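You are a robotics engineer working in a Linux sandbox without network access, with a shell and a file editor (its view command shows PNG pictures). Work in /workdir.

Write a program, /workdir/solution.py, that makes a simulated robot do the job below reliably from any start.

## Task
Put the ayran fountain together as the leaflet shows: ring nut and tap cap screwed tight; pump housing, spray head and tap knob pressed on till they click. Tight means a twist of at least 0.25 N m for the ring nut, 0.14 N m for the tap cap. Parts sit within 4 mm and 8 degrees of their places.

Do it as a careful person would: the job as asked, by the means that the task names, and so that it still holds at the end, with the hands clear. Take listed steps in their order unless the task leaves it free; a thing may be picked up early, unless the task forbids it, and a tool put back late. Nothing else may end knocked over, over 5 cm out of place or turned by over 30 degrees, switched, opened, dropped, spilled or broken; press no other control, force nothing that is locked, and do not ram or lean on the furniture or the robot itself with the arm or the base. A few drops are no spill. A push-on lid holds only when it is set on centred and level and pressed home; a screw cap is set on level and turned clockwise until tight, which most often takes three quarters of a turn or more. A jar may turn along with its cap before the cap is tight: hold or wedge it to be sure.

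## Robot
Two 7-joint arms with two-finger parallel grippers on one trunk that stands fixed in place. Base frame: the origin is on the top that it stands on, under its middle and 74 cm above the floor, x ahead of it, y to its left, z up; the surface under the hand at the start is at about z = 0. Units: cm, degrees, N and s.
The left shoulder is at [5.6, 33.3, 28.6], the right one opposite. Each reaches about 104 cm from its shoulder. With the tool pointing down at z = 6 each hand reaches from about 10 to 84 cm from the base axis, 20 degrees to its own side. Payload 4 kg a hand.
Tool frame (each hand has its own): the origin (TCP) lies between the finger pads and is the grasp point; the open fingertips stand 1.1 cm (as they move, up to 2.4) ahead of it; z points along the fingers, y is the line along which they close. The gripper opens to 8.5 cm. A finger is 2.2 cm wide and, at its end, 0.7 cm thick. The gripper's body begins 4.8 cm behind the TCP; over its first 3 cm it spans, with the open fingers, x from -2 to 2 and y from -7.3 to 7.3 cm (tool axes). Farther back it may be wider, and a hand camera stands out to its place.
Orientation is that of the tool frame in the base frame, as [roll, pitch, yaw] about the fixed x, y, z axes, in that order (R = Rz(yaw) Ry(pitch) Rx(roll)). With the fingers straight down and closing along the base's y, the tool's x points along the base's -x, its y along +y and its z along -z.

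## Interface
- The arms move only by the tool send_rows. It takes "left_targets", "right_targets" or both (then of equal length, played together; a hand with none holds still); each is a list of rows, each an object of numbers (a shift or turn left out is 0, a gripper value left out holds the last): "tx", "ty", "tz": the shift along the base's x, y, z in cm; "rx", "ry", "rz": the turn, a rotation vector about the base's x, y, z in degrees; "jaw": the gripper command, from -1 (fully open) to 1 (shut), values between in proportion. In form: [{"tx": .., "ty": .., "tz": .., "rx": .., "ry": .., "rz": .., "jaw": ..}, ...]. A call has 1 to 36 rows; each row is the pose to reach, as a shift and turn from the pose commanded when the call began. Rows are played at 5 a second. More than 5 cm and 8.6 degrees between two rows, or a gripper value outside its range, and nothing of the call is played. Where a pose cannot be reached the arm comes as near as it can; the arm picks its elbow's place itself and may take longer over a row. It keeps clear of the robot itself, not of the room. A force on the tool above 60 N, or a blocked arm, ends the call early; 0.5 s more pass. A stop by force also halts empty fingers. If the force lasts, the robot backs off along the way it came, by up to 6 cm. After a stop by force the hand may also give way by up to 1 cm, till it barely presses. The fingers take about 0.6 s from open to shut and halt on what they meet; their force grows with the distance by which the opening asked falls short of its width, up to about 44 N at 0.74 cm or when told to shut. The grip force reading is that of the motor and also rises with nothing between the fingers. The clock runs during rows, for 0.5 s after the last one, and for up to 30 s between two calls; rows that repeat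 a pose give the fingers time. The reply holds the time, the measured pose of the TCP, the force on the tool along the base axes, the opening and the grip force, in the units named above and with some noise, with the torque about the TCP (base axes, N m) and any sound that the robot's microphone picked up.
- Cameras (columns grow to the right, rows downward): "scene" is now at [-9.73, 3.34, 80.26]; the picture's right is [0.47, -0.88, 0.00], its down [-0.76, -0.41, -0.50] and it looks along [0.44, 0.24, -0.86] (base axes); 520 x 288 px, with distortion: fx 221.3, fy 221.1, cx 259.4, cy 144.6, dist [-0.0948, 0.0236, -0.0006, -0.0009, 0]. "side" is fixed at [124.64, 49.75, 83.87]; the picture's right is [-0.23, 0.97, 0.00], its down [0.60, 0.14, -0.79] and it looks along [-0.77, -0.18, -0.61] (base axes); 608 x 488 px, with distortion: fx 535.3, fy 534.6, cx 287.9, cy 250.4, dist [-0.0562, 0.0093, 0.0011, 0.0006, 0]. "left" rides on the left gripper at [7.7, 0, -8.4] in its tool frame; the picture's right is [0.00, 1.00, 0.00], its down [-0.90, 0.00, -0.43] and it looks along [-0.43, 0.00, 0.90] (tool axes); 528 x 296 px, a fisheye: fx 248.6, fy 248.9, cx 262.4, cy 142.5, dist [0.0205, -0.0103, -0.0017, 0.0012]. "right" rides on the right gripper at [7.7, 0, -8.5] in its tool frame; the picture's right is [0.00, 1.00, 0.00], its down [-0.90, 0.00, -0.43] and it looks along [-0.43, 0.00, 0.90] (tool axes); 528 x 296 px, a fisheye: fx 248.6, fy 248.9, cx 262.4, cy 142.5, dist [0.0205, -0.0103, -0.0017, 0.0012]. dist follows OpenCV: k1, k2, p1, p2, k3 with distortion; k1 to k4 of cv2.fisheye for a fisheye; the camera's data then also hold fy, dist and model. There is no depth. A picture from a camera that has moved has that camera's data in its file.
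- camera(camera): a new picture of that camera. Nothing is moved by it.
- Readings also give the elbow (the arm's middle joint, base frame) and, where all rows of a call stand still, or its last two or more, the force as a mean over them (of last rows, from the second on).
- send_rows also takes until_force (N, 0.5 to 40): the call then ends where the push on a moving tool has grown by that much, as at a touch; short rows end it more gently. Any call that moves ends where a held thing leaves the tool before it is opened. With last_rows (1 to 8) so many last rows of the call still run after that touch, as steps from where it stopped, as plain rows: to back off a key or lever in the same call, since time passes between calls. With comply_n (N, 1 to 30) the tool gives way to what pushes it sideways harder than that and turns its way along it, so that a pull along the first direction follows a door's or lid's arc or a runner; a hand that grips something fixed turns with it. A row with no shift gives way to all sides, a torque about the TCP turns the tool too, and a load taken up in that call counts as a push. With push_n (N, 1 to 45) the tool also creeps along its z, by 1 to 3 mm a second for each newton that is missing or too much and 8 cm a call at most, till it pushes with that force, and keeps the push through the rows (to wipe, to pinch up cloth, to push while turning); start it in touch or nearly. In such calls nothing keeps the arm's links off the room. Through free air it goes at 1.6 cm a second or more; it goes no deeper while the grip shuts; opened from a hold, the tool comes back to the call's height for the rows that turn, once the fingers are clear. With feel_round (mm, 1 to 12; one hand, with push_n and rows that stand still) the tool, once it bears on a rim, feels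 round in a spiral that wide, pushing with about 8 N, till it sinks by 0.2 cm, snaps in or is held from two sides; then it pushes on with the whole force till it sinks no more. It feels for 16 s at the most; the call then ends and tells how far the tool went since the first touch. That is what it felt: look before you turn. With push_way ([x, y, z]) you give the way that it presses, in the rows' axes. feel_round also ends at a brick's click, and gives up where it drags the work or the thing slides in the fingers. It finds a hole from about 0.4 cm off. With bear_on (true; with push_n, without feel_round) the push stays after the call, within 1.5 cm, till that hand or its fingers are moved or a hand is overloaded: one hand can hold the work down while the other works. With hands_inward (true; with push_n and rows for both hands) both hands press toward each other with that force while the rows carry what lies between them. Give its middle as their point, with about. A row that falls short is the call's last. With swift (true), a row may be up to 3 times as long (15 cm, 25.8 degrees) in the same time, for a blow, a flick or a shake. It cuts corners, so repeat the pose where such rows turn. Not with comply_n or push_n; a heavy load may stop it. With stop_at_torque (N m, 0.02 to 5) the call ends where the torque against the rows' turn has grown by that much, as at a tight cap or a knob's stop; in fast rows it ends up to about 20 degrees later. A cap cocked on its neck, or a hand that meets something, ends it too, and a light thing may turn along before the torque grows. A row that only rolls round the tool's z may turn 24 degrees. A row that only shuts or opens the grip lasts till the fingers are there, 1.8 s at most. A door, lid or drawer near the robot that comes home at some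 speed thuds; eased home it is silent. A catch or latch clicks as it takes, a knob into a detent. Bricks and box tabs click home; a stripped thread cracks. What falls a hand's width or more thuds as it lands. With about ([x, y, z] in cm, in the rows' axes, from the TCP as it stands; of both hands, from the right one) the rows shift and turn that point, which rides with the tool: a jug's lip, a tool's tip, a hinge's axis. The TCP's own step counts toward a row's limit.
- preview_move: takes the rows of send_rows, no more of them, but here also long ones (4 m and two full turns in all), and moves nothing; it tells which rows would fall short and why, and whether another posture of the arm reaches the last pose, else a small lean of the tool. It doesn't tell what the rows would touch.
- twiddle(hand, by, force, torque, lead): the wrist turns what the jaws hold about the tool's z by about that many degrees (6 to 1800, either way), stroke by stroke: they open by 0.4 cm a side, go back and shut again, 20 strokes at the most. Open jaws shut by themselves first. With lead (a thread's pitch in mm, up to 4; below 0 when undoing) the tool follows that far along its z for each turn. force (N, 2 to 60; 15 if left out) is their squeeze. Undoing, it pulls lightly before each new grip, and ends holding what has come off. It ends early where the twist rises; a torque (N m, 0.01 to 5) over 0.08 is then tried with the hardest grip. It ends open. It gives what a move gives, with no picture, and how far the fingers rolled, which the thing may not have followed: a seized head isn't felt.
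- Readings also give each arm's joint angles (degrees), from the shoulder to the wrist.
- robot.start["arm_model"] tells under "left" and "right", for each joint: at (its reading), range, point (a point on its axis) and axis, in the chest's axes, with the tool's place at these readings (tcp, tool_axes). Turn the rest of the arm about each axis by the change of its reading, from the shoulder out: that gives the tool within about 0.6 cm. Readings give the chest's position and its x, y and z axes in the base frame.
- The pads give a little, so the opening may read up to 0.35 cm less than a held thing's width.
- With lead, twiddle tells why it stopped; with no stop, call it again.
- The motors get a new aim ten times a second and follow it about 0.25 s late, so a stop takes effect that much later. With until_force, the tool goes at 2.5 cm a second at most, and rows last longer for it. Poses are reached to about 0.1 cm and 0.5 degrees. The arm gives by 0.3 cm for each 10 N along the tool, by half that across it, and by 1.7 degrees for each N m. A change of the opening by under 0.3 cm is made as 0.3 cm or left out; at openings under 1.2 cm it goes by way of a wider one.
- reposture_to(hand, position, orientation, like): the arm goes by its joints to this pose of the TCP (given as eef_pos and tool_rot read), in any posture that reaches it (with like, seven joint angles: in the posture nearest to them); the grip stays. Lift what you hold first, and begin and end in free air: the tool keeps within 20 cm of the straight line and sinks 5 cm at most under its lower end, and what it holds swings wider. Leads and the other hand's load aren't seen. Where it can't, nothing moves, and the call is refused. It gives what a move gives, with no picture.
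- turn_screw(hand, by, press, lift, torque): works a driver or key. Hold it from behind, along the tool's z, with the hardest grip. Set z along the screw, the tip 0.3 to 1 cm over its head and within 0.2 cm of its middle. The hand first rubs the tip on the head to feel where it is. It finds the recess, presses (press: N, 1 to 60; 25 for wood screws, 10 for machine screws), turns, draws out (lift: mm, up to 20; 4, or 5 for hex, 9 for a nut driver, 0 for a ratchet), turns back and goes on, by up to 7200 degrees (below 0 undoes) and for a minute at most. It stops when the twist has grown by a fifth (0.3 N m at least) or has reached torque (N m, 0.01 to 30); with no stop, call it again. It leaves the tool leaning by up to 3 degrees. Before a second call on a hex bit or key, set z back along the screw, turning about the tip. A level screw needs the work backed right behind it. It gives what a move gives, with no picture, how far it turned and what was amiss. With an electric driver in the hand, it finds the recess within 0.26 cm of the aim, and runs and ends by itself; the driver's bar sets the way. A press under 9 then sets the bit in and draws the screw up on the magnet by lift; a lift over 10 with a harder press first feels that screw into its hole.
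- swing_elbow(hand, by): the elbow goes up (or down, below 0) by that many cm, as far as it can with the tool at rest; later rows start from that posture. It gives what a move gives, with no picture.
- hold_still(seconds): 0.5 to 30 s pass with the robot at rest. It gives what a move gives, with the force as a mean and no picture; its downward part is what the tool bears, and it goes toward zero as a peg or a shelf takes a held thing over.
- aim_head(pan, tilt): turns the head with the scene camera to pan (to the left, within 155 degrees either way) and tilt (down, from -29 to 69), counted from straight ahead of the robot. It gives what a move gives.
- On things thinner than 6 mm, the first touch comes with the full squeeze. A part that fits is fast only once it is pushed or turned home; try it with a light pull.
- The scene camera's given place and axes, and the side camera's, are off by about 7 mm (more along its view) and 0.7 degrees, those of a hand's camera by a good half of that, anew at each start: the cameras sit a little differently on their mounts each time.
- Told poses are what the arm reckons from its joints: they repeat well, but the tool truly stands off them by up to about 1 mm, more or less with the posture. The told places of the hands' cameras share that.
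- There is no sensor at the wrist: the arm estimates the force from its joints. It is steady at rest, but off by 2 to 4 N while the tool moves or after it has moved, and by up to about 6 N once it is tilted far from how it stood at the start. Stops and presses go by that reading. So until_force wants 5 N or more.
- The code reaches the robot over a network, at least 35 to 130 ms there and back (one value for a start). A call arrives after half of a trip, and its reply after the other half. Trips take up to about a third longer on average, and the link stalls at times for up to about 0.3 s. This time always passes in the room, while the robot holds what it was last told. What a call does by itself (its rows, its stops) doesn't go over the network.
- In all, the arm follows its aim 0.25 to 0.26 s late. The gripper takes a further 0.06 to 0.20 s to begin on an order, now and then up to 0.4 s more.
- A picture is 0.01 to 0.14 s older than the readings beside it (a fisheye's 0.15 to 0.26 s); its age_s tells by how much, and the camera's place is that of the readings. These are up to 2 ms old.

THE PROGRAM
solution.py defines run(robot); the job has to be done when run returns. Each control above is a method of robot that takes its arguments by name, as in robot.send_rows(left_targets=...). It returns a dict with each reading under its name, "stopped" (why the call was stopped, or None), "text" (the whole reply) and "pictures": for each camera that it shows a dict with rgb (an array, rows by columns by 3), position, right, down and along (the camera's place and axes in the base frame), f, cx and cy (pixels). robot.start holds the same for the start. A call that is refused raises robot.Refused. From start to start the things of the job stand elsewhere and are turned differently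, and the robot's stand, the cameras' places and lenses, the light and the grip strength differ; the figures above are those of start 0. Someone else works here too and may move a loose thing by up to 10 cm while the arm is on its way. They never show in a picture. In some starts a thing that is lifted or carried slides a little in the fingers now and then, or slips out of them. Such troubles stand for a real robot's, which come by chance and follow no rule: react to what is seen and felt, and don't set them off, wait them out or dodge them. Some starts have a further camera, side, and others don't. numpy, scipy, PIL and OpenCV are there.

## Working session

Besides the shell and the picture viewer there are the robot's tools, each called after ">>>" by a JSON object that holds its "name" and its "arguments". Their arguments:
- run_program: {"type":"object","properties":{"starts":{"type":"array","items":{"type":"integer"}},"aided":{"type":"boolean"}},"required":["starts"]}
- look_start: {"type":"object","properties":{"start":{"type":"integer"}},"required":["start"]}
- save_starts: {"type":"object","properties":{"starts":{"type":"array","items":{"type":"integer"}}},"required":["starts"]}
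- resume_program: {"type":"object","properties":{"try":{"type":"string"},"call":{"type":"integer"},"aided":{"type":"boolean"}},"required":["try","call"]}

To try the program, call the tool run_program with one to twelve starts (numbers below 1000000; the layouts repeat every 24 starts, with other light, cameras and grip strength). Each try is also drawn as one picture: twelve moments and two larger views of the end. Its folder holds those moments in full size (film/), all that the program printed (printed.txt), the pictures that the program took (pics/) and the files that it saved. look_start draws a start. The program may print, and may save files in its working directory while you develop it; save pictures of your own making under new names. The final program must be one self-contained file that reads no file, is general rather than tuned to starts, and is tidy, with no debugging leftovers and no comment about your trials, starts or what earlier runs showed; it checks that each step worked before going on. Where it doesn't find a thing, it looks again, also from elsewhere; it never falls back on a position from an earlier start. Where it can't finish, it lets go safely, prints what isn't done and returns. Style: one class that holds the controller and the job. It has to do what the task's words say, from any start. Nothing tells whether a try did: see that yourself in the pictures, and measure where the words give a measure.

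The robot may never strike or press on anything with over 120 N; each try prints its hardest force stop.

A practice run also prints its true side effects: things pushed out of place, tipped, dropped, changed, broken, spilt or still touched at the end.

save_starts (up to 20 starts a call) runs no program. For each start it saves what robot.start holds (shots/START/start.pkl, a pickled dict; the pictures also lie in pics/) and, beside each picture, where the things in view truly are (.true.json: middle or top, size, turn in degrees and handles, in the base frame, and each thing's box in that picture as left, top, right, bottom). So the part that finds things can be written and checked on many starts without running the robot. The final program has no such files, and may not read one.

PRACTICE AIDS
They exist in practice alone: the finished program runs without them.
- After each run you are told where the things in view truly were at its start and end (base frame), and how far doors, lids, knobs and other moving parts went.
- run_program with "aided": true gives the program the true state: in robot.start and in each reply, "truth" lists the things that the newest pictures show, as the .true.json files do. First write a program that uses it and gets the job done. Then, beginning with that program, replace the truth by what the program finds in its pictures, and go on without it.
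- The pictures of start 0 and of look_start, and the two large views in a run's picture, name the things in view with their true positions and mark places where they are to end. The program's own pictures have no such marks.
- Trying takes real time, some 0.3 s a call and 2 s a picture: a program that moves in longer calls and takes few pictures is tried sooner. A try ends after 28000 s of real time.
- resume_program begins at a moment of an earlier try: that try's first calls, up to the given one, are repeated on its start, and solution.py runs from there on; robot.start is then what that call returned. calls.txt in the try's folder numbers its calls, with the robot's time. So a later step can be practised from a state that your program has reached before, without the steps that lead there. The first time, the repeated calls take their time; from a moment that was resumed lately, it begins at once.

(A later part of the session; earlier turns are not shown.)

```bash
cd /workdir && wc -l src/* && cat src/a_head.py src/b_class.py
```

```text
  300 src/a_head.py
   16 src/b_class.py
  126 src/c_vision.py
  108 src/d_find.py
  100 src/e_motion.py
  351 src/f_job.py
    4 src/g_run.py
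 1005 total
"""Puts the ayran fountain together, guided by the camera on the left hand.

Lengths are in cm, angles in degrees. A pose is a 4 x 4 matrix. A thing's own frame has its origin
in the middle of its foot, z up and x the way it faces. A hand's frame has its origin at the TCP,
z up along the arm and its camera towards -x. A stance is a pose as [x, y, z, yaw, pitch, roll].
"""
from collections import namedtuple
from itertools import product
from types import SimpleNamespace

import cv2
import numpy as np
from scipy.optimize import least_squares
from scipy.spatial.transform import Rotation

UP = np.array([0.0, 0.0, 1.0])
SIDES = {'left': 1, 'right': -1}
SHOULDER, UPPER_ARM, FOREARM, WRIST = np.array([6.0, 33.0, 28.6]), 42.1, 31.4, 30.95
WIDE, FINGER = 8.5, 2.2
PARKED = (48, -30, 44), -120  # where the right hand waits
ATTEMPTS = 6

# Shapes are made of upright solids. "edges" names the lines that a picture shows of a solid:
# t the edges of its top, r its rims and s its sides where they are part of the shape's contour;
# with f they count only from afar.
Solid = namedtuple('Solid', 'z0 z1 r0 r1 wall x y half_x half_y edges')


def drum(z0, z1, r0, r1=None, wall=0.0, at=(0.0, 0.0), edges='trs'):
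    return Solid(z0, z1, r0, r0 if r1 is None else r1, wall, *at, 0.0, 0.0, edges)


def box(z0, z1, size, wall=0.0, at=(0.0, 0.0), edges='t'):
    return Solid(z0, z1, 0.0, 0.0, wall, *at, size[0] / 2, size[1] / 2, edges)


TAP, TRAY_SEAT, BLOCK_HOLE = 14.8, 14.8, 2.8
SHAPES = {
    'fountain': [box(0, 1.2, (28, 19), at=(4.5, 0)), box(1.2, 2.0, (6.6, 10), wall=0.4, at=(TRAY_SEAT, 0), edges=''),
                 box(11.5, 13, (3.8, 3), at=(10.5, 0), edges=''), box(13, 16.55, (1.3, 3), at=(11.75, 0), edges=''),
                 drum(1.2, 13.2, 8.9, edges=''), drum(13.2, 13.6, 7.36, edges='t'), drum(13.2, 14.25, 8.57, wall=1.21, edges='t'),
                 drum(13.5, 16.6, 2.3, edges=''), drum(16.6, 16.85, 2.3, 2.1, edges='t'), drum(16.85, 18.7, 0.3, edges='')],
    'block': [box(0, 2.7, (5, 11))],
    'tray': [box(0, 0.3, (5.6, 9), edges=''), box(0, 2.2, (5.6, 9), wall=0.3)],
    'grid': [box(0, 0.4, (4.5, 7.3), edges='tf'), *[box(0, 2, (4.5, 0.4), at=(0, y), edges='ts') for y in (-3.85, 3.85)]],
    'gasket': [drum(0, 0.75, 2.88, wall=0.43)],
    'basin': [drum(0, 0.15, 7.5, wall=5.05, edges='t'), box(0.5, 2, (5.5, 1.4), at=(11, 0), edges=''),
              *[box(4.6, 5.6, (3.9, 2.6), at=(0, y)) for y in (-11.5, 11.5)],
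              drum(0, 5.7, 1.2, wall=0.47, at=(TAP, 0)), drum(0, 6, 7.7, 10.65, wall=0.38, edges='t')],
    'nut': [drum(0, 1.45, 2.9, wall=0.51)],
    'impeller': [drum(0, 0.3, 1.9), drum(0.3, 1.65, 0.72, wall=0.42, edges='t')],
    'housing': [drum(0, 3.0, 2.7), drum(3.0, 5.25, 1.25, wall=0.42)],
    'riser': [drum(3.6, 4.0, 1.3), drum(0, 10.5, 0.8, wall=0.2)],
    'dish': [drum(0, 0.3, 3.3, edges='t'), drum(0, 1.4, 3.4, 4.58, wall=0.3), drum(0.3, 3.35, 1.3, wall=0.48)],
    'head': [drum(0, 1.2, 1.2, edges='rs'), drum(1.2, 1.95, 2.0), drum(1.95, 2.7, 2.0, 0.8, edges='rs')],
    'piston': [drum(0, 3.2, 0.7), drum(3.2, 8.2, 0.4)],
    'cap': [drum(0, 1.55, 1.59, wall=1.13)],
    'knob': [drum(0, 1.8, 1.15, 1.2, edges='rs'), drum(1.8, 2.1, 1.2, 1.0, edges='rs'), drum(2.1, 2.4, 1.0, 0.6, edges='rs')],
}
ROBOT = [drum(0, 12, 5), drum(12, 80, 2.5), *[drum(*size, at=(6, y)) for size in ((0, 22, 5.2), (22, 36, 7)) for y in (-33, 33)]]
LEAFLET = [Solid(0, 27, 10, 0, 0, -15, 65, 0, 25, '')]  # the room kept free for it behind the hindmost part
# After how many degrees a thing looks the same again, and the step in which its turn is searched for.
TURNS = {'fountain': (360, 3), 'basin': (360, 4), 'block': (180, 6), 'tray': (180, 6), 'grid': (180, 6)}

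# A thing seen from above: a ring of its colour at a height, from "hole" to "inner", and none of it beyond "outer".
Blot = namedtuple('Blot', 'colour height hole inner outer')
BLOTS = {
    'fountain': Blot('dark', 14.2, 7.4, 8.5, 9.0), 'basin': Blot('copper', 4.0, 0, 9.0, 11.5),
    'block': Blot('wood', 2.0, 0, 2.6, 6.2), 'tray': Blot('blue', 1.2, 0, 2.8, 5.3),
    'dish': Blot('copper', 1.0, 0, 4.0, 5.0), 'gasket': Blot('red', 0.4, 2.3, 3.0, 3.3),
    'impeller': Blot('blue', 0.5, 0, 1.7, 2.3), 'housing': Blot('white', 2.8, 0, 2.3, 3.6),
    'cap': Blot('gold', 1.0, 0, 1.5, 2.0), 'head': Blot('gold', 1.7, 0, 1.8, 2.4),
    'nut': Blot('dark', 0.75, 2.2, 3.0, 3.4), 'knob': Blot('dark', 1.2, 0, 1.1, 1.7),
    'grid': Blot('striped', 0.4, 0, 2.2, 4.9),
}
HUES = {'red': (4, 14), 'copper': (45, 8), 'wood': (62, 6), 'gold': (84, 12), 'blue': (225, 20)}

# How a part is taken: the fingertips' height over its foot, how far off its middle they pinch a wall,
# the opening beforehand, the width then held, and how far the hand may lean.
Grip = namedtuple('Grip', 'height aside opening width lean')
GRIPS = {
    'tray': Grip(1.5, 4.35, 1.8, 0.3, 25), 'grid': Grip(0.9, 3.87, 1.8, 0.4, 25), 'gasket': Grip(0.2, 2.54, 2.0, 0.65, 0),
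    'basin': Grip(3.4, 11.9, 6.0, 4.0, 0), 'nut': Grip(0.35, 0, 7.2, 5.88, 16), 'impeller': Grip(0.12, 0, 5.2, 3.77, 24),
    'housing': Grip(3.2, 0, 4.2, 2.47, 25), 'riser': Grip(7.6, 0, 3.2, 1.61, 40), 'dish': Grip(1.3, 0, 4.0, 2.57, 30),
    'head': Grip(0.7, 0, 5.4, 4.0, 40), 'piston': Grip(6.0, 0, 2.4, 0.84, 40), 'cap': Grip(0.3, 0, 4.6, 3.19, 0),
    'knob': Grip(0.4, 0, 3.8, 2.4, 15),
}
# The leaflet's steps: what a part goes onto, and its foot's height where it meets that, where the hand
# leaves it, and where it is home. Fingertips that far apart then feel for it at that height over its foot.
Step = namedtuple('Step', 'onto entry rest home apart felt')
STEPS = {
    'tray': Step('fountain', 2.0, 1.2, 1.2, None, None), 'grid': Step('tray', 3.4, 2.6, 2.6, None, None),
    'gasket': Step('fountain', 16.85, 16.65, 13.5, 5.0, 0.75), 'basin': Step('fountain', 18.7, 14.3, 14.3, None, None),
    'nut': Step('fountain', 16.85, 15.3, 14.7, 5.0, 1.5), 'impeller': Step('fountain', 18.7, 16.9, 16.9, 1.0, 1.65),
    'housing': Step('fountain', 18.7, 16.45, 16.3, 3.2, 3.0), 'riser': Step('housing', 21.55, 19.35, 19.35, 0.5, 10.5),
    'dish': Step('riser', 29.85, 23.35, 23.35, 2.0, 3.35), 'head': Step('riser', 29.85, 29.3, 28.6, 0.5, 2.7),
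    'piston': Step('basin', 20.05, 19.7, 14.9, 0.0, 8.15), 'cap': Step('piston', 23.05, 19.4, 18.9, 1.6, 1.6),
    'knob': Step('piston', 23.05, 22.05, 21.9, 0.0, 2.35),
}
AHEAD = {'tray': TRAY_SEAT, 'piston': TAP}  # how far ahead of the middle of what it goes onto a part sits
SCREWS = {'nut': (0.5, 30, 1.0), 'cap': (0.3, 25, 1.67)}  # twist in N m, squeeze in N, pitch in mm
CLICKS = ('housing', 'head', 'knob')
PUSHES = (20, 28, 34, 40, 40)

# Rounds of [x, y, yaw] from which the left hand looks over the table.
SURVEYS = (((35, 76, -90), (35, 48, -90), (35, 22, -90), (35, -10, -90), (35, -8, -270), (35, 18, -270), (35, 44, -270), (35, 62, -270)),
           ((24, 78, -180), (42, 70, -180), (50, 45, -180), (30, 50, -180), (48, 15, -180), (24, 8, -180), (30, -14, -180)))
CELL = 0.4
TABLE = np.stack(np.meshgrid(np.arange(-6, 66, CELL), np.arange(-46, 100, CELL), [0.0]), -1)[:, :, 0]


def heading(angle):
    angle = np.radians(angle)
    return np.stack([np.cos(angle), np.sin(angle), 0 * angle], -1)


def pose(position=(0, 0, 0), yaw=0.0, pitch=0.0, roll=0.0):
    """A pose, or a stack of them where any of the arguments is a list."""
    turns = np.stack(np.broadcast_arrays(yaw, pitch, roll), -1)
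    result = np.tile(np.eye(4), np.broadcast_shapes(turns.shape[:-1], np.shape(position)[:-1]) + (1, 1))
    result[..., :3, :3] = Rotation.from_euler('ZYX', turns, degrees=True).as_matrix()
    result[..., :3, 3] = position
    return result


def angles(frame):
    return Rotation.from_matrix(frame[:3, :3]).as_euler('ZYX', degrees=True)


def into_base(frame, points):
    return np.asarray(points) @ frame[:3, :3].T + frame[:3, 3]


def into_frame(frame, points):
    return (np.asarray(points) - frame[:3, 3]) @ frame[:3, :3]


def tip_reach(width):
    """How far the fingertips stand ahead of the TCP at this opening."""
    return np.sqrt(5.75 ** 2 - (width / 2 - 0.565) ** 2) - 3.3


def hand_spheres(width):
    """Rows of [x, y, z, radius] that cover a hand at this opening."""
    tip, pad = -tip_reach(width), width / 2
    finger = [(x, pad + 0.35, tip + z, 0.38) for x in (-0.75, 0, 0.75) for z in (0.38, 1.0, 1.6, 2.2)]
    finger += [(x, pad + 0.9, tip + z, 0.45) for x in (-0.4, 0.4) for z in (1.1, 2.0)]
    finger += [(x, pad + y, tip + z, r) for x in (-0.6, 0.6) for y, z, r in ((0.6, 3.1, 0.65), (1.0, 4.0, 0.9))]
    finger += [(x, y, z, r) for x in (-0.7, 0.7)
               for y, z, r in ((pad + 1.9, tip + 5.3, 1.3), (pad / 2 + 3.6, tip / 2 + 6.4, 1.4), (5.4, 8.2, 1.5))]
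    body = [(0, y, 7.2, 2.4) for y in (-2, 2)] + [(0, 0, 11.5, 4.2), (-8.3, 0, 9.7, 2), (-6, 0, 13, 2.5), (3.5, 0, 10.3, 2.4)]
    body += [(0, 0, z, 4.8) for z in (15, 19, 23, 27, 31)]
    return np.array(finger + [(x, -y, z, r) for x, y, z, r in finger] + body)


def gap(solids, points):
    """Distance from points, in a shape's own frame, to that shape; below 0 inside it."""
    nearest = np.full(points.shape[:-1], np.inf)
    for s in solids:
        x, y, z = abs(points[..., 0] - s.x) - s.half_x, abs(points[..., 1] - s.y) - s.half_y, points[..., 2]
        side = np.hypot(np.maximum(x, 0), np.maximum(y, 0)) + np.minimum(np.maximum(x, y), 0)
        side -= np.interp(z, (s.z0, s.z1), (s.r0, s.r1))
        if s.wall:
            side = np.maximum(side, -side - s.wall)
        over = np.maximum(s.z0 - z, z - s.z1)
        nearest = np.minimum(nearest, np.hypot(np.maximum(side, 0), np.maximum(over, 0)) + np.minimum(np.maximum(side, over), 0))
    return nearest


def line(start, end, spacing):
    """Rows of [point, tangent] along a straight edge."""
    step = np.subtract(end, start)
    length = np.linalg.norm(step)
    count = max(int(length / spacing), 1)
    return np.c_[start + np.outer((np.arange(count) + 0.5) / count, step), np.tile(step / length, (count, 1))]


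def corners(s, z, inset=0.0):
    return [s.x, s.y, z] + np.array([(1, 1, 0), (-1, 1, 0), (-1, -1, 0), (1, -1, 0)]) * [s.half_x - inset, s.half_y - inset, 0]


def rim(s, z, inset, spacing):
    """Rows of [point, tangent] round a solid at a height, that far inside its skin."""
    if s.half_x:
        ends = corners(s, z, inset)
        return np.vstack([line(ends[i - 1], ends[i], spacing) for i in range(4)])
    radius = np.interp(z, (s.z0, s.z1), (s.r0, s.r1)) - inset
    turn = np.linspace(0, 360, int(np.clip(2 * np.pi * radius / spacing, 12, 96)), endpoint=False)
    return np.c_[[s.x, s.y, z] + radius * heading(turn), heading(turn + 90)]


def sides(s, eye):
    """The ends of the upright lines along which an eye may see a solid end."""
    if s.half_x:
        return zip(corners(s, s.z0), corners(s, s.z1))
    away = eye[:2] - (s.x, s.y)
    grazing = (s.r0 - (s.r0 - s.r1) / (s.z1 - s.z0) * (eye[2] - s.z0)) / (np.linalg.norm(away) + 1e-6)
    if abs(grazing) >= 1:
        return []
    outward = heading(np.degrees(np.arctan2(away[1], away[0]) + np.arccos(grazing) * np.array([-1, 1])))
    return zip([s.x, s.y, s.z0] + s.r0 * outward, [s.x, s.y, s.z1] + s.r1 * outward)


def outline(solids, eye, spacing):
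    """Rows of [point, tangent] along the edges that an eye sees of a shape, in its own frame."""
    creases, contours = [np.empty((0, 6))], [np.empty((0, 6))]
    for s in solids:
        if 'f' in s.edges and spacing < 0.4:
            continue
        for inset in {0.0, s.wall}:
            if 't' in s.edges:
                creases.append(rim(s, s.z1, inset, spacing))
            if 'r' in s.edges:
                contours += [rim(s, z, inset, spacing) for z in ([s.z0] if 't' in s.edges else [s.z0, s.z1])]
        if 's' in s.edges:
            contours += [line(foot, top, 1.5 * spacing) for foot, top in sides(s, eye)]
    creases, contours = np.vstack(creases), np.vstack(contours)
    contours = contours[unhidden(solids, contours[:, :3], 2 * contours[:, :3] - eye)]
    edges = np.vstack([creases, contours])
    return edges[unhidden(solids, edges[:, :3], eye)]


def unhidden(solids, points, eye):
    """Whether the sight from each point to the eye is free of a shape."""
    rays = eye - points
    rays = rays / np.linalg.norm(rays, axis=-1, keepdims=True)
    steps = np.linspace(0.25, 4.5, 36) ** 2
    return gap(solids, points[:, None] + rays[:, None] * steps[:, None]).min(-1) > -0.012


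def skin(solids):
    """Points spread over a shape's outside."""
    return np.vstack([rim(s, z, 0, 2.5)[:, :3] for s in solids for z in np.linspace(s.z0, s.z1, 2 + int((s.z1 - s.z0) / 3))])


def joints(hands, side):
    """The arm's joint angles, with the elbow up, at poses of its hand."""
    sign = SIDES[side]
    x, y, z = (hands[..., :3, 3] + WRIST * hands[..., :3, 2] - SHOULDER * [1, sign, 1]).T
    bend = np.arccos(np.clip((x * x + y * y + z * z - UPPER_ARM ** 2 - FOREARM ** 2) / (2 * UPPER_ARM * FOREARM), -1, 1))
    lift = np.arctan2(np.hypot(x, y), z) - np.arctan2(FOREARM * np.sin(bend), UPPER_ARM + FOREARM * np.cos(bend))
    swing, lift, bend = np.degrees([np.arctan2(y, x), lift, bend])
    wrist = np.linalg.inv(pose(yaw=swing, pitch=lift + bend)) @ hands @ pose(pitch=180)
    roll, tilt, twist = Rotation.from_matrix(wrist[..., :3, :3]).as_euler('ZYZ', degrees=True).T
    return np.stack([-sign * swing, lift, 0 * lift, bend, sign * roll, tilt, sign * (twist % 360 - 180)], -1)


def strain(hands, side):
    """How far poses of a hand take its arm towards the joints' limits; 0 where it is at ease."""
    swing, lift, _, bend, _, tilt, twist = joints(hands, side).T
    elbow = SHOULDER[0] + UPPER_ARM * np.sin(np.radians(lift)) * np.cos(np.radians(swing))
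    beyond = np.array([25 - bend, bend - 136, 20 - tilt, tilt - 106, abs(twist) - 145, -4 - elbow])
    return (np.maximum(beyond / 6, 0) ** 2).sum(0)


def stance(hand, side, arm=None):
    """A hand's pose as a stance whose yaw tells how far the wrist is wound."""
    arm = joints(hand, side) if arm is None else arm
    yaw, pitch, roll = angles(hand)
    wound = -SIDES[side] * (arm[0] + arm[6]) - 180
    return np.r_[hand[:3, 3], yaw + 360 * round((wound - yaw) / 360), pitch, roll]


def backed(place, distance):
    """A stance drawn back along its own z."""
    return place + np.r_[distance * pose((0, 0, 0), *place[3:])[:3, 2], 0, 0, 0]


def arc(start, end, bulge, side):
    """Stances along which the wrist swings round the shoulder, farther out by a share on the way."""
    shares = np.linspace(0, 1, 25)
    places = start + np.outer(shares, end - start)
    wrists = places[:, :3] + WRIST * pose((0, 0, 0), *places[:, 3:].T)[:, :3, 2] - SHOULDER * [1, SIDES[side], 1]
    straight = wrists[:, 0] + 1j * wrists[:, 1]
    detour = straight[0] * (straight[-1] / straight[0]) ** shares * (1 + bulge * np.sin(np.pi * shares)) - straight
    places[:, :2] += np.c_[detour.real, detour.imag]
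    return places


def paced(legs, step):
    """Poses along legs of stances, no more than step cm and 8 degrees apart."""
    places = []
    for leg in map(np.array, legs):
        change = np.diff(leg, axis=0)
        effort = np.maximum(np.linalg.norm(change[:, :3], axis=1) / step, np.linalg.norm(change[:, 3:], axis=1) / 8)
        effort = np.r_[0, np.cumsum(effort + 1e-9)]
        marks = np.linspace(0, effort[-1], 1 + int(np.ceil(effort[-1])))[1:]
        places.append(np.transpose([np.interp(marks, effort, column) for column in leg.T]))
    places = np.vstack(places)
    return pose(places[:, :3], *places[:, 3:].T)


def sample(image, pixels):
    pixels = pixels.astype(np.float32)
    return cv2.remap(image, pixels[..., 0], pixels[..., 1], cv2.INTER_LINEAR)


def ramp(value, zero, one):
    return np.clip((value - zero) / (one - zero), 0, 1)



class FountainJob:
    """The controller and the job. A step that fails raises a RuntimeError that says what went wrong."""

    def __init__(self, robot):
        self.robot = robot
        self.now = robot.start    # the latest readings
        self.heard = ''           # the sounds since the last part was taken
        self.mount = np.eye(4)    # how the left camera sits off its told place
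        self.table = np.zeros(3)  # the table's colour, as in a view's light
        self.things = {}          # name: pose, of all that is not in the hand
        self.hindmost = 0.0       # the x of the hindmost thing at the start
        self.placed = []          # the parts that are on the fountain
        self.held = None          # the part in the left hand: its name, its pose in the hand, and where it came from
```

```bash
cd /workdir && cat src/f_job.py
```

```text
    # ------------------------------------------------------------------ getting the lie of the table

    def survey(self):
        """Finds the fountain, the camera's seat on the hand, and all the parts."""
        self.travel(pose(*PARKED), 'right')
        views, missing = [], list(BLOTS)
        for points in SURVEYS:
            views += self.tour([pose((x, y, 36), yaw) for x, y, yaw in points])
            self.learn_table_colour(views)
            if 'fountain' in missing and not self.find(['fountain'], views):
                self.circle_fountain(views)
            missing = self.find([name for name in missing if name not in self.things], views)
            if not missing:
                break
        if 'fountain' in missing:
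            raise RuntimeError('the fountain is nowhere to be seen')
        self.hindmost = min(frame[0, 3] for name, frame in self.things.items())

    def circle_fountain(self, views):
        around = ((1, 3, 26, -270), (9, 0, 28, -270), (5, -6, 25, -180), (2, 8, 33, -180), (9, -2, 27, -90), (1, -4, 29, -90))
        close = self.tour([pose(self.things['fountain'][:3, 3] + place[:3], place[3]) for place in around])
        support = self.calibrate(close + self.best_views('fountain', self.things['fountain'], views, 2))
        self.note('calibrated', support)
        if support < 0.5:
            del self.things['fountain']

    def find_again(self, name, views=()):
        """Looks for a thing that is not where it was: first around there, then all over the table."""
        name = 'block' if name in ('riser', 'piston') else name
        near = self.things.get(name, self.hand())[:3, 3] * [1, 1, 0]
        views, before = list(views), dict(self.things)
        rounds = [[(*near[:2] + 6 * heading(yaw)[:2], yaw) for yaw in (-90, -270)], *SURVEYS]
        for points in rounds:
            self.things = dict(before)
            views += self.tour([pose((x, y, 36), yaw) for x, y, yaw in points])
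            if not self.find([name], views):
                return
        raise RuntimeError('it is nowhere to be seen')

    def sighted(self, name, frame, views, solids=None, roam=1.0):
        """A thing's pose near the one expected, or None if the views don't show it there."""
        seen, support = self.settle(name, frame, views, roam, solids)
        self.note('sighted', name, seen, support, (seen - frame)[:2, 3].round(2))
        return seen if support > 0.4 else None

    # ------------------------------------------------------------------ taking a part and setting it on

    def seat(self, name):
        """Where a part is to stand, at the table's height."""
        frame = self.things[STEPS[name].onto] @ pose((AHEAD.get(name, 0), 0, 0))
        return pose(frame[:3, 3] * [1, 1, 0], angles(frame)[0])

    def plan(self, name):
        """The easiest way to hold a part: the hand's pose in the part's frame, and the part's turns at both ends."""
        grip, step = GRIPS[name], STEPS[name]
        turns = pose(yaw=np.arange(0, 360, 180 if name in TURNS else 15))
        plans, passed = [], (name, step.onto) if step.onto in ('riser', 'piston') else (name,)
        for lean, way in product({0, grip.lean / 2, -grip.lean / 2, grip.lean, -grip.lean}, (1, -1) if grip.aside else (0,)):
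            height = grip.height + FINGER / 2 * abs(np.sin(np.radians(lean)))
            hold = pose((0, way * grip.aside, height), pitch=lean) @ pose(tip_reach(grip.width) * UP)
            spheres = np.vstack([hand_spheres(grip.opening), hand_spheres(grip.width)])
            take = self.awkwardness(self.things[name] @ turns @ hold, spheres, skip=(name,))
            put = self.awkwardness(self.seat(name) @ pose(step.rest * UP) @ turns @ hold, spheres, skip=passed)
            plans.append((take.min() + put.min() + abs(lean) * (0.3 if grip.height < 0.5 else 0.03), hold, turns[take.argmin()], turns[put.argmin()]))
        best = min(plans, key=lambda plan: plan[0])
        self.note('plan', name, np.round([plan[0] for plan in plans], 1), angles(best[1]).round())
        return best[1:]

    def take(self, name):
        """Picks a part up, and returns the turn with which it is to be set on."""
        grip = GRIPS[name]
        top = max(solid.z1 for solid in SHAPES[name])
        for _ in range(4):
            hold, turn, final_turn = self.plan(name)
            back = pose(max(top + 2.5, 6.5 - self.things[name][2, 3]) * UP - grip.height * UP)
            view = self.look_from(self.things[name] @ turn @ hold @ back, grip.opening)
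            seen = self.sighted(name, self.things[name], [view])
            if seen is None:
                self.find_again(name, [view])
                continue
            moved, self.things[name] = np.linalg.norm((seen - self.things[name])[:3, 3]), seen
            if moved < 0.6:
                break
        else:
            raise RuntimeError('it would not stay in sight')
        goal = self.things[name] @ turn @ hold
        self.glide(goal @ pose((top - grip.height + 1.0) * UP))
        self.close_on(name, self.things[name] @ turn, {'left': goal})
        self.glide(pose(3.0 * UP) @ self.hand(), 1.0)
        self.note('lifted', name)
        self.glide(self.hand() @ pose(5 * UP))
        return final_turn

    def close_on(self, name, origin, goals):
        """Lowers open hands round a part that stands at origin, sees that it is still there, and grips it."""
        for side, goal in goals.items():
            if self.glide(goal, 0.5, side, touch=8):
                raise RuntimeError('the fingers met something on their way to it')
            self.glide(goal, side=side)
        seen = self.sighted(name, origin, [self.look()])
        if seen is None or np.linalg.norm((seen - origin)[:3, 3]) > 0.6:
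            raise RuntimeError('it is not between the fingers')
        self.set_jaws(0, goals)
        if not all(self.grips(name, side) for side in goals):
            raise RuntimeError('the fingers did not close on it')
        del self.things[name]
        self.heard = ''
        self.held = SimpleNamespace(name=name, origin=origin, goals=goals, grasp=np.linalg.inv(self.hand()) @ origin)
        self.note('gripped', name)

    def grips(self, name, side):
        """Whether a hand's opening is that of a grip on this part."""
        return max(GRIPS[name].width - 0.7, 0.15) < self.now[f'{side}_width'] < GRIPS[name].width + 0.3

    def load(self):
        return self.hand() @ self.held.grasp

    def carry(self, goal, step=2.0, touch=None):
        """Takes the held part to a pose in a straight line. With touch (N) it stops at that push."""
        if len(self.held.goals) == 1:
            return self.glide(goal @ np.linalg.inv(self.held.grasp), step, touch=touch)
        frames = paced([[np.r_[frame[:3, 3], angles(frame)] for frame in (self.load(), goal)]], step)
        for piece in np.array_split(frames, -(-len(frames) // 34)):
            rows = self.rows(self.load(), piece if touch else np.concatenate([piece, piece[[-1, -1]]]))
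            if self.call('send_rows', left_targets=rows, right_targets=rows, about=(self.load() - self.hand('right'))[:3, 3].tolist(),
                         **({'until_force': touch} if touch else {}))['stopped']:
                if not touch:
                    raise RuntimeError('the hands did not get where they were sent')
                return True
        return False

    def hover(self, goal):
        """Brings the held part from above to a pose in free air."""
        if len(self.held.goals) == 1:
            self.travel(goal @ np.linalg.inv(self.held.grasp) @ pose(3 * UP))
        else:
            for frame in (self.load(), goal):
                self.carry(pose((STEPS['basin'].entry + 2 - frame[2, 3]) * UP) @ frame)
        self.carry(goal)
        self.note('hover', self.held.name, goal)

    def lower(self, goal):
        """Lowers the held part till it bears, feels round if that is too soon, and tells whether it got to the goal."""
        self.carry(pose(-0.4 * UP) @ goal, 0.2, touch=7)
        leeway = 0.3 if len(self.held.goals) == 1 else 1.0
        if self.load()[2, 3] > goal[2, 3] + leeway and len(self.held.goals) == 1:
            self.note('feel', self.held.name, self.load()[2, 3])
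            if self.call('send_rows', left_targets=[{}] * 2, push_n=9, feel_round=6, push_way=[0, 0, -1])['stopped']:
                leeway = 1.0  # it is in, and may have slid in the fingers
            self.carry(pose((goal[2, 3] - 0.4 - self.load()[2, 3]) * UP) @ self.load(), 0.2, touch=7)
        self.note('set', self.held.name, self.load()[2, 3])
        return self.load()[2, 3] < goal[2, 3] + leeway

    def put(self, name, turn):
        """Sets the held part on its seat and lets go of it."""
        step, seat = STEPS[name], self.seat(name) @ turn
        above = seat @ pose((step.entry + 1.5) * UP)
        self.hover(above)
        seated = self.lower(seat @ pose(step.rest * UP))
        if seated and name == 'piston':
            self.carry(pose((step.home - 0.3 - self.load()[2, 3]) * UP) @ self.load(), 0.3, touch=25)
            seated = self.load()[2, 3] < step.home + 2
        if not seated:
            self.carry(above, 1.0)
            raise RuntimeError('it would not go on')
        self.placed.append(name)
        self.let_go(seat @ pose(min(self.load()[2, 3], step.rest) * UP))

    def let_go(self, place):
        held, self.things[self.held.name], self.held = self.held, place, None
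        self.open_and_rise(GRIPS[held.name].width + 1.0, held.goals)

    def open_and_rise(self, width, sides):
        self.set_jaws(width, sides)
        for side in sides:
            self.glide(self.hand(side) @ pose(5 * UP), 1.0, side)
        if 'right' in sides:
            self.travel(pose(*PARKED), 'right')

    # ------------------------------------------------------------------ the basin

    def handle_holds(self, frames, side):
        """How hard it is for a hand to hold its handle of the basin at these poses, either way round, and those holds."""
        grip = GRIPS['basin']
        holds = pose((0, SIDES[side] * grip.aside, grip.height + tip_reach(grip.width)), [-90, 90])
        costs = [self.awkwardness(frames @ hold, self.bulk(grip.opening), side, ('basin',), (0, 5)) for hold in holds]
        return np.transpose(costs) + [0, 0.5], holds

    def grip_basin(self, sides, goal):
        """Grips the basin with these hands, each the way round that is easiest here and at the goal."""
        basin, goals = self.things['basin'], {}
        for side in sides:
            costs, holds = self.handle_holds(np.array([basin, goal]), side)
            goals[side] = basin @ holds[costs.sum(0).argmin()]
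            self.travel(goals[side] @ pose(5 * UP), side, GRIPS['basin'].opening)
        self.close_on('basin', basin, goals)

    def handier_place(self):
        """A pose near the basin's own at which both arms reach its handles much better, if there is one."""
        moves = np.array(list(product((0, 3, 6, -3), (0, 3, 6, -3, -6), (0, 15, 30, -15, -30))))
        frames = self.things['basin'] @ pose(moves * [1, 1, 0], moves[:, 2])
        costs = sum(self.handle_holds(frames, side)[0].min(1) for side in SIDES)
        costs += np.exp(-self.gaps(frames, self.bulk(0, 'basin', np.eye(4))[len(hand_spheres(0)):], ('basin',)).min(1) / 0.5) * 20
        costs += np.linalg.norm(moves * [1, 1, 0.2], axis=1) / 2
        self.note('handier', moves[costs.argmin()], costs[0].round(1), costs.min().round(1))
        return frames[costs.argmin()] if costs.min() < costs[0] - 1 else None

    def take_basin(self):
        """Picks the basin up with both hands, after the left has drawn it to where the right can reach it."""
        for _ in range(4):
            views = self.tour(self.things['basin'] @ pose([(3, 4, 20), (3, -4, 20), (0, 0, 22)], [-270, -90, -180]))
            seen = self.sighted('basin', self.things['basin'], views)
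            if seen is None:
                self.find_again('basin', views)
                continue
            self.things['basin'] = seen
            handier = self.handier_place()
            if handier is None:
                break
            self.grip_basin(['left'], handier)
            self.carry(handier, 0.5)
            self.let_go(handier)
        else:
            raise RuntimeError('it would not stay in sight and reach')
        self.grip_basin(SIDES, self.seat('basin') @ pose(STEPS['basin'].rest * UP))
        self.carry(seen @ pose(2 * UP), 0.5)
        self.note('lifted', 'basin')
        return np.eye(4)

    # ------------------------------------------------------------------ making a part fast

    def over(self, name, height, width, turn=0):
        """The easiest pose of an upright hand, turned by about that much, with its fingertips that high over a part's foot."""
        yaws = np.arange(0, 360, 15)
        hands = pose(self.things[name][:3, 3] + (height + tip_reach(width)) * UP, yaws)
        costs = self.awkwardness(hands, self.bulk(width), skip=(name,), backs=(0, 5))
        turns = abs((yaws - angles(self.hand())[0] + 180) % 360 - 180)
        return hands[(costs + abs(turns - turn) / 200).argmin()]

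    def screw(self, name):
        """Turns a part clockwise till it is tight."""
        grip, (twist, squeeze, lead) = GRIPS[name], SCREWS[name]
        goal = self.over(name, grip.height, grip.width)
        self.travel(goal @ pose(4 * UP), width=grip.width + 0.8)
        if self.glide(goal, 0.4, touch=8):
            raise RuntimeError('the fingers met something on their way to it')
        for _ in range(6):
            reply = self.call('twiddle', hand='left', by=720, force=squeeze, torque=twist, lead=lead)
            self.note('twiddle', name, reply['stopped'], reply.get('fingers rolled'), reply.get('strokes'), self.here().round(2))
            if 'torque asked for' in (reply['stopped'] or ''):
                break
            self.glide(pose((*goal[:2, 3], self.hand()[2, 3]), angles(self.hand())[0]))
        else:
            raise RuntimeError('it did not get tight')
        self.glide(self.hand() @ pose(4 * UP), 1.0)

    def press(self, name):
        """Presses a part home with the fingertips, each push harder and across the last, and feels that it is there."""
        step = STEPS[name]
        for count, force in enumerate(PUSHES):
            goal = self.over(name, step.felt, step.apart, 90 if count else 0)
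            self.travel(goal @ pose(2.5 * UP), width=step.apart)
            deep = pose((step.home - self.things[name][2, 3] - 2.0) * UP) @ goal
            for push in (7, force):
                self.glide(deep, 0.2, touch=push)
                height = self.hand()[2, 3] - tip_reach(self.now['left_width']) - step.felt
                self.note('pressed', name, push, round(height - step.home, 2), self.heard, self.now['left_width'])
                if height < step.home + 0.2 and self.clicked(name):
                    break
            self.glide(goal @ pose(2.5 * UP), 1.0, width=step.apart + 0.8)
            if height < step.home + 0.2 and self.clicked(name):
                return
        raise RuntimeError('it would not go home')

    def clicked(self, name):
        """Whether a part that has to click has done so, and has not sprung off since."""
        return name not in CLICKS or self.heard.rfind('snap') > self.heard.rfind('pop')

    def confirm(self, name):
        """Sees that a part stands in its place."""
        step = STEPS[name]
        expected = self.seat(name) @ pose(step.home * UP)
        self.things[name] = expected
        if name == 'basin':
            views = self.tour(expected @ pose([(3, 0, 15), (12, 0, 12)], [-90, -180]))
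        elif name in TURNS:
            views = [self.look_from(self.hand() @ pose(4 * UP))]
        else:
            top = max(solid.z1 for solid in SHAPES[name])
            views = [self.look_from(self.over(name, max(top, step.entry - step.home) + 3, 4), 4)]
        seen = self.sighted(name, expected, views, roam=0.5)
        if seen is None or np.linalg.norm((seen - expected)[:3, 3]) > 0.5:
            raise RuntimeError('it does not stand in its place')
        self.things[name] = seen

    # ------------------------------------------------------------------ the job

    def free_hands(self):
        """Sets down what the hands hold, where it came from, and draws them back empty."""
        held = self.held
        if held and all(self.grips(held.name, side) for side in held.goals):
            self.hover(held.origin @ pose(4 * UP))
            self.lower(held.origin)
            self.let_go(held.origin)
        elif held:
            self.held = None
            for side in sorted(held.goals, key=lambda side: self.grips(held.name, side)):
                if self.grips(held.name, side):
                    self.glide(pose((self.hand(side) - held.goals[side])[2, 3] * UP) @ held.goals[side], 1.0, side)
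                    self.glide(held.goals[side], 0.4, side, touch=20)
                self.open_and_rise(GRIPS[held.name].opening, [side])
        else:
            for side in SIDES:
                if self.hand(side)[2, 3] < 36:
                    self.open_and_rise(max(self.now[f'{side}_width'], 0) + 0.8, [side])

    def fit_part(self, name):
        """Does one step of the leaflet."""
        if name not in self.placed:
            if name not in self.things:
                self.find_again(name)
            self.put(name, self.take_basin() if name == 'basin' else self.take(name))
        if name in SCREWS:
            self.screw(name)
        if STEPS[name].felt:
            self.press(name)
        self.confirm(name)

    def persist(self, step, *arguments):
        """Does a step, afresh each time that something goes wrong, and tells whether it got done."""
        for attempt in range(ATTEMPTS):
            try:
                if attempt:
                    self.free_hands()
                step(*arguments)
                return True
            except (RuntimeError, self.robot.Refused) as trouble:
                self.say(': '.join([*arguments, str(trouble)]))
        return False

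    def say(self, words):
        print(words)

    def run(self):
        left = list(STEPS)
        if self.persist(self.survey):
            while left and self.persist(self.fit_part, left[0]):
                left.pop(0)
        self.persist(self.free_hands)
        print('Not done: ' + ', '.join(left) if left else 'The fountain is put together.')
```

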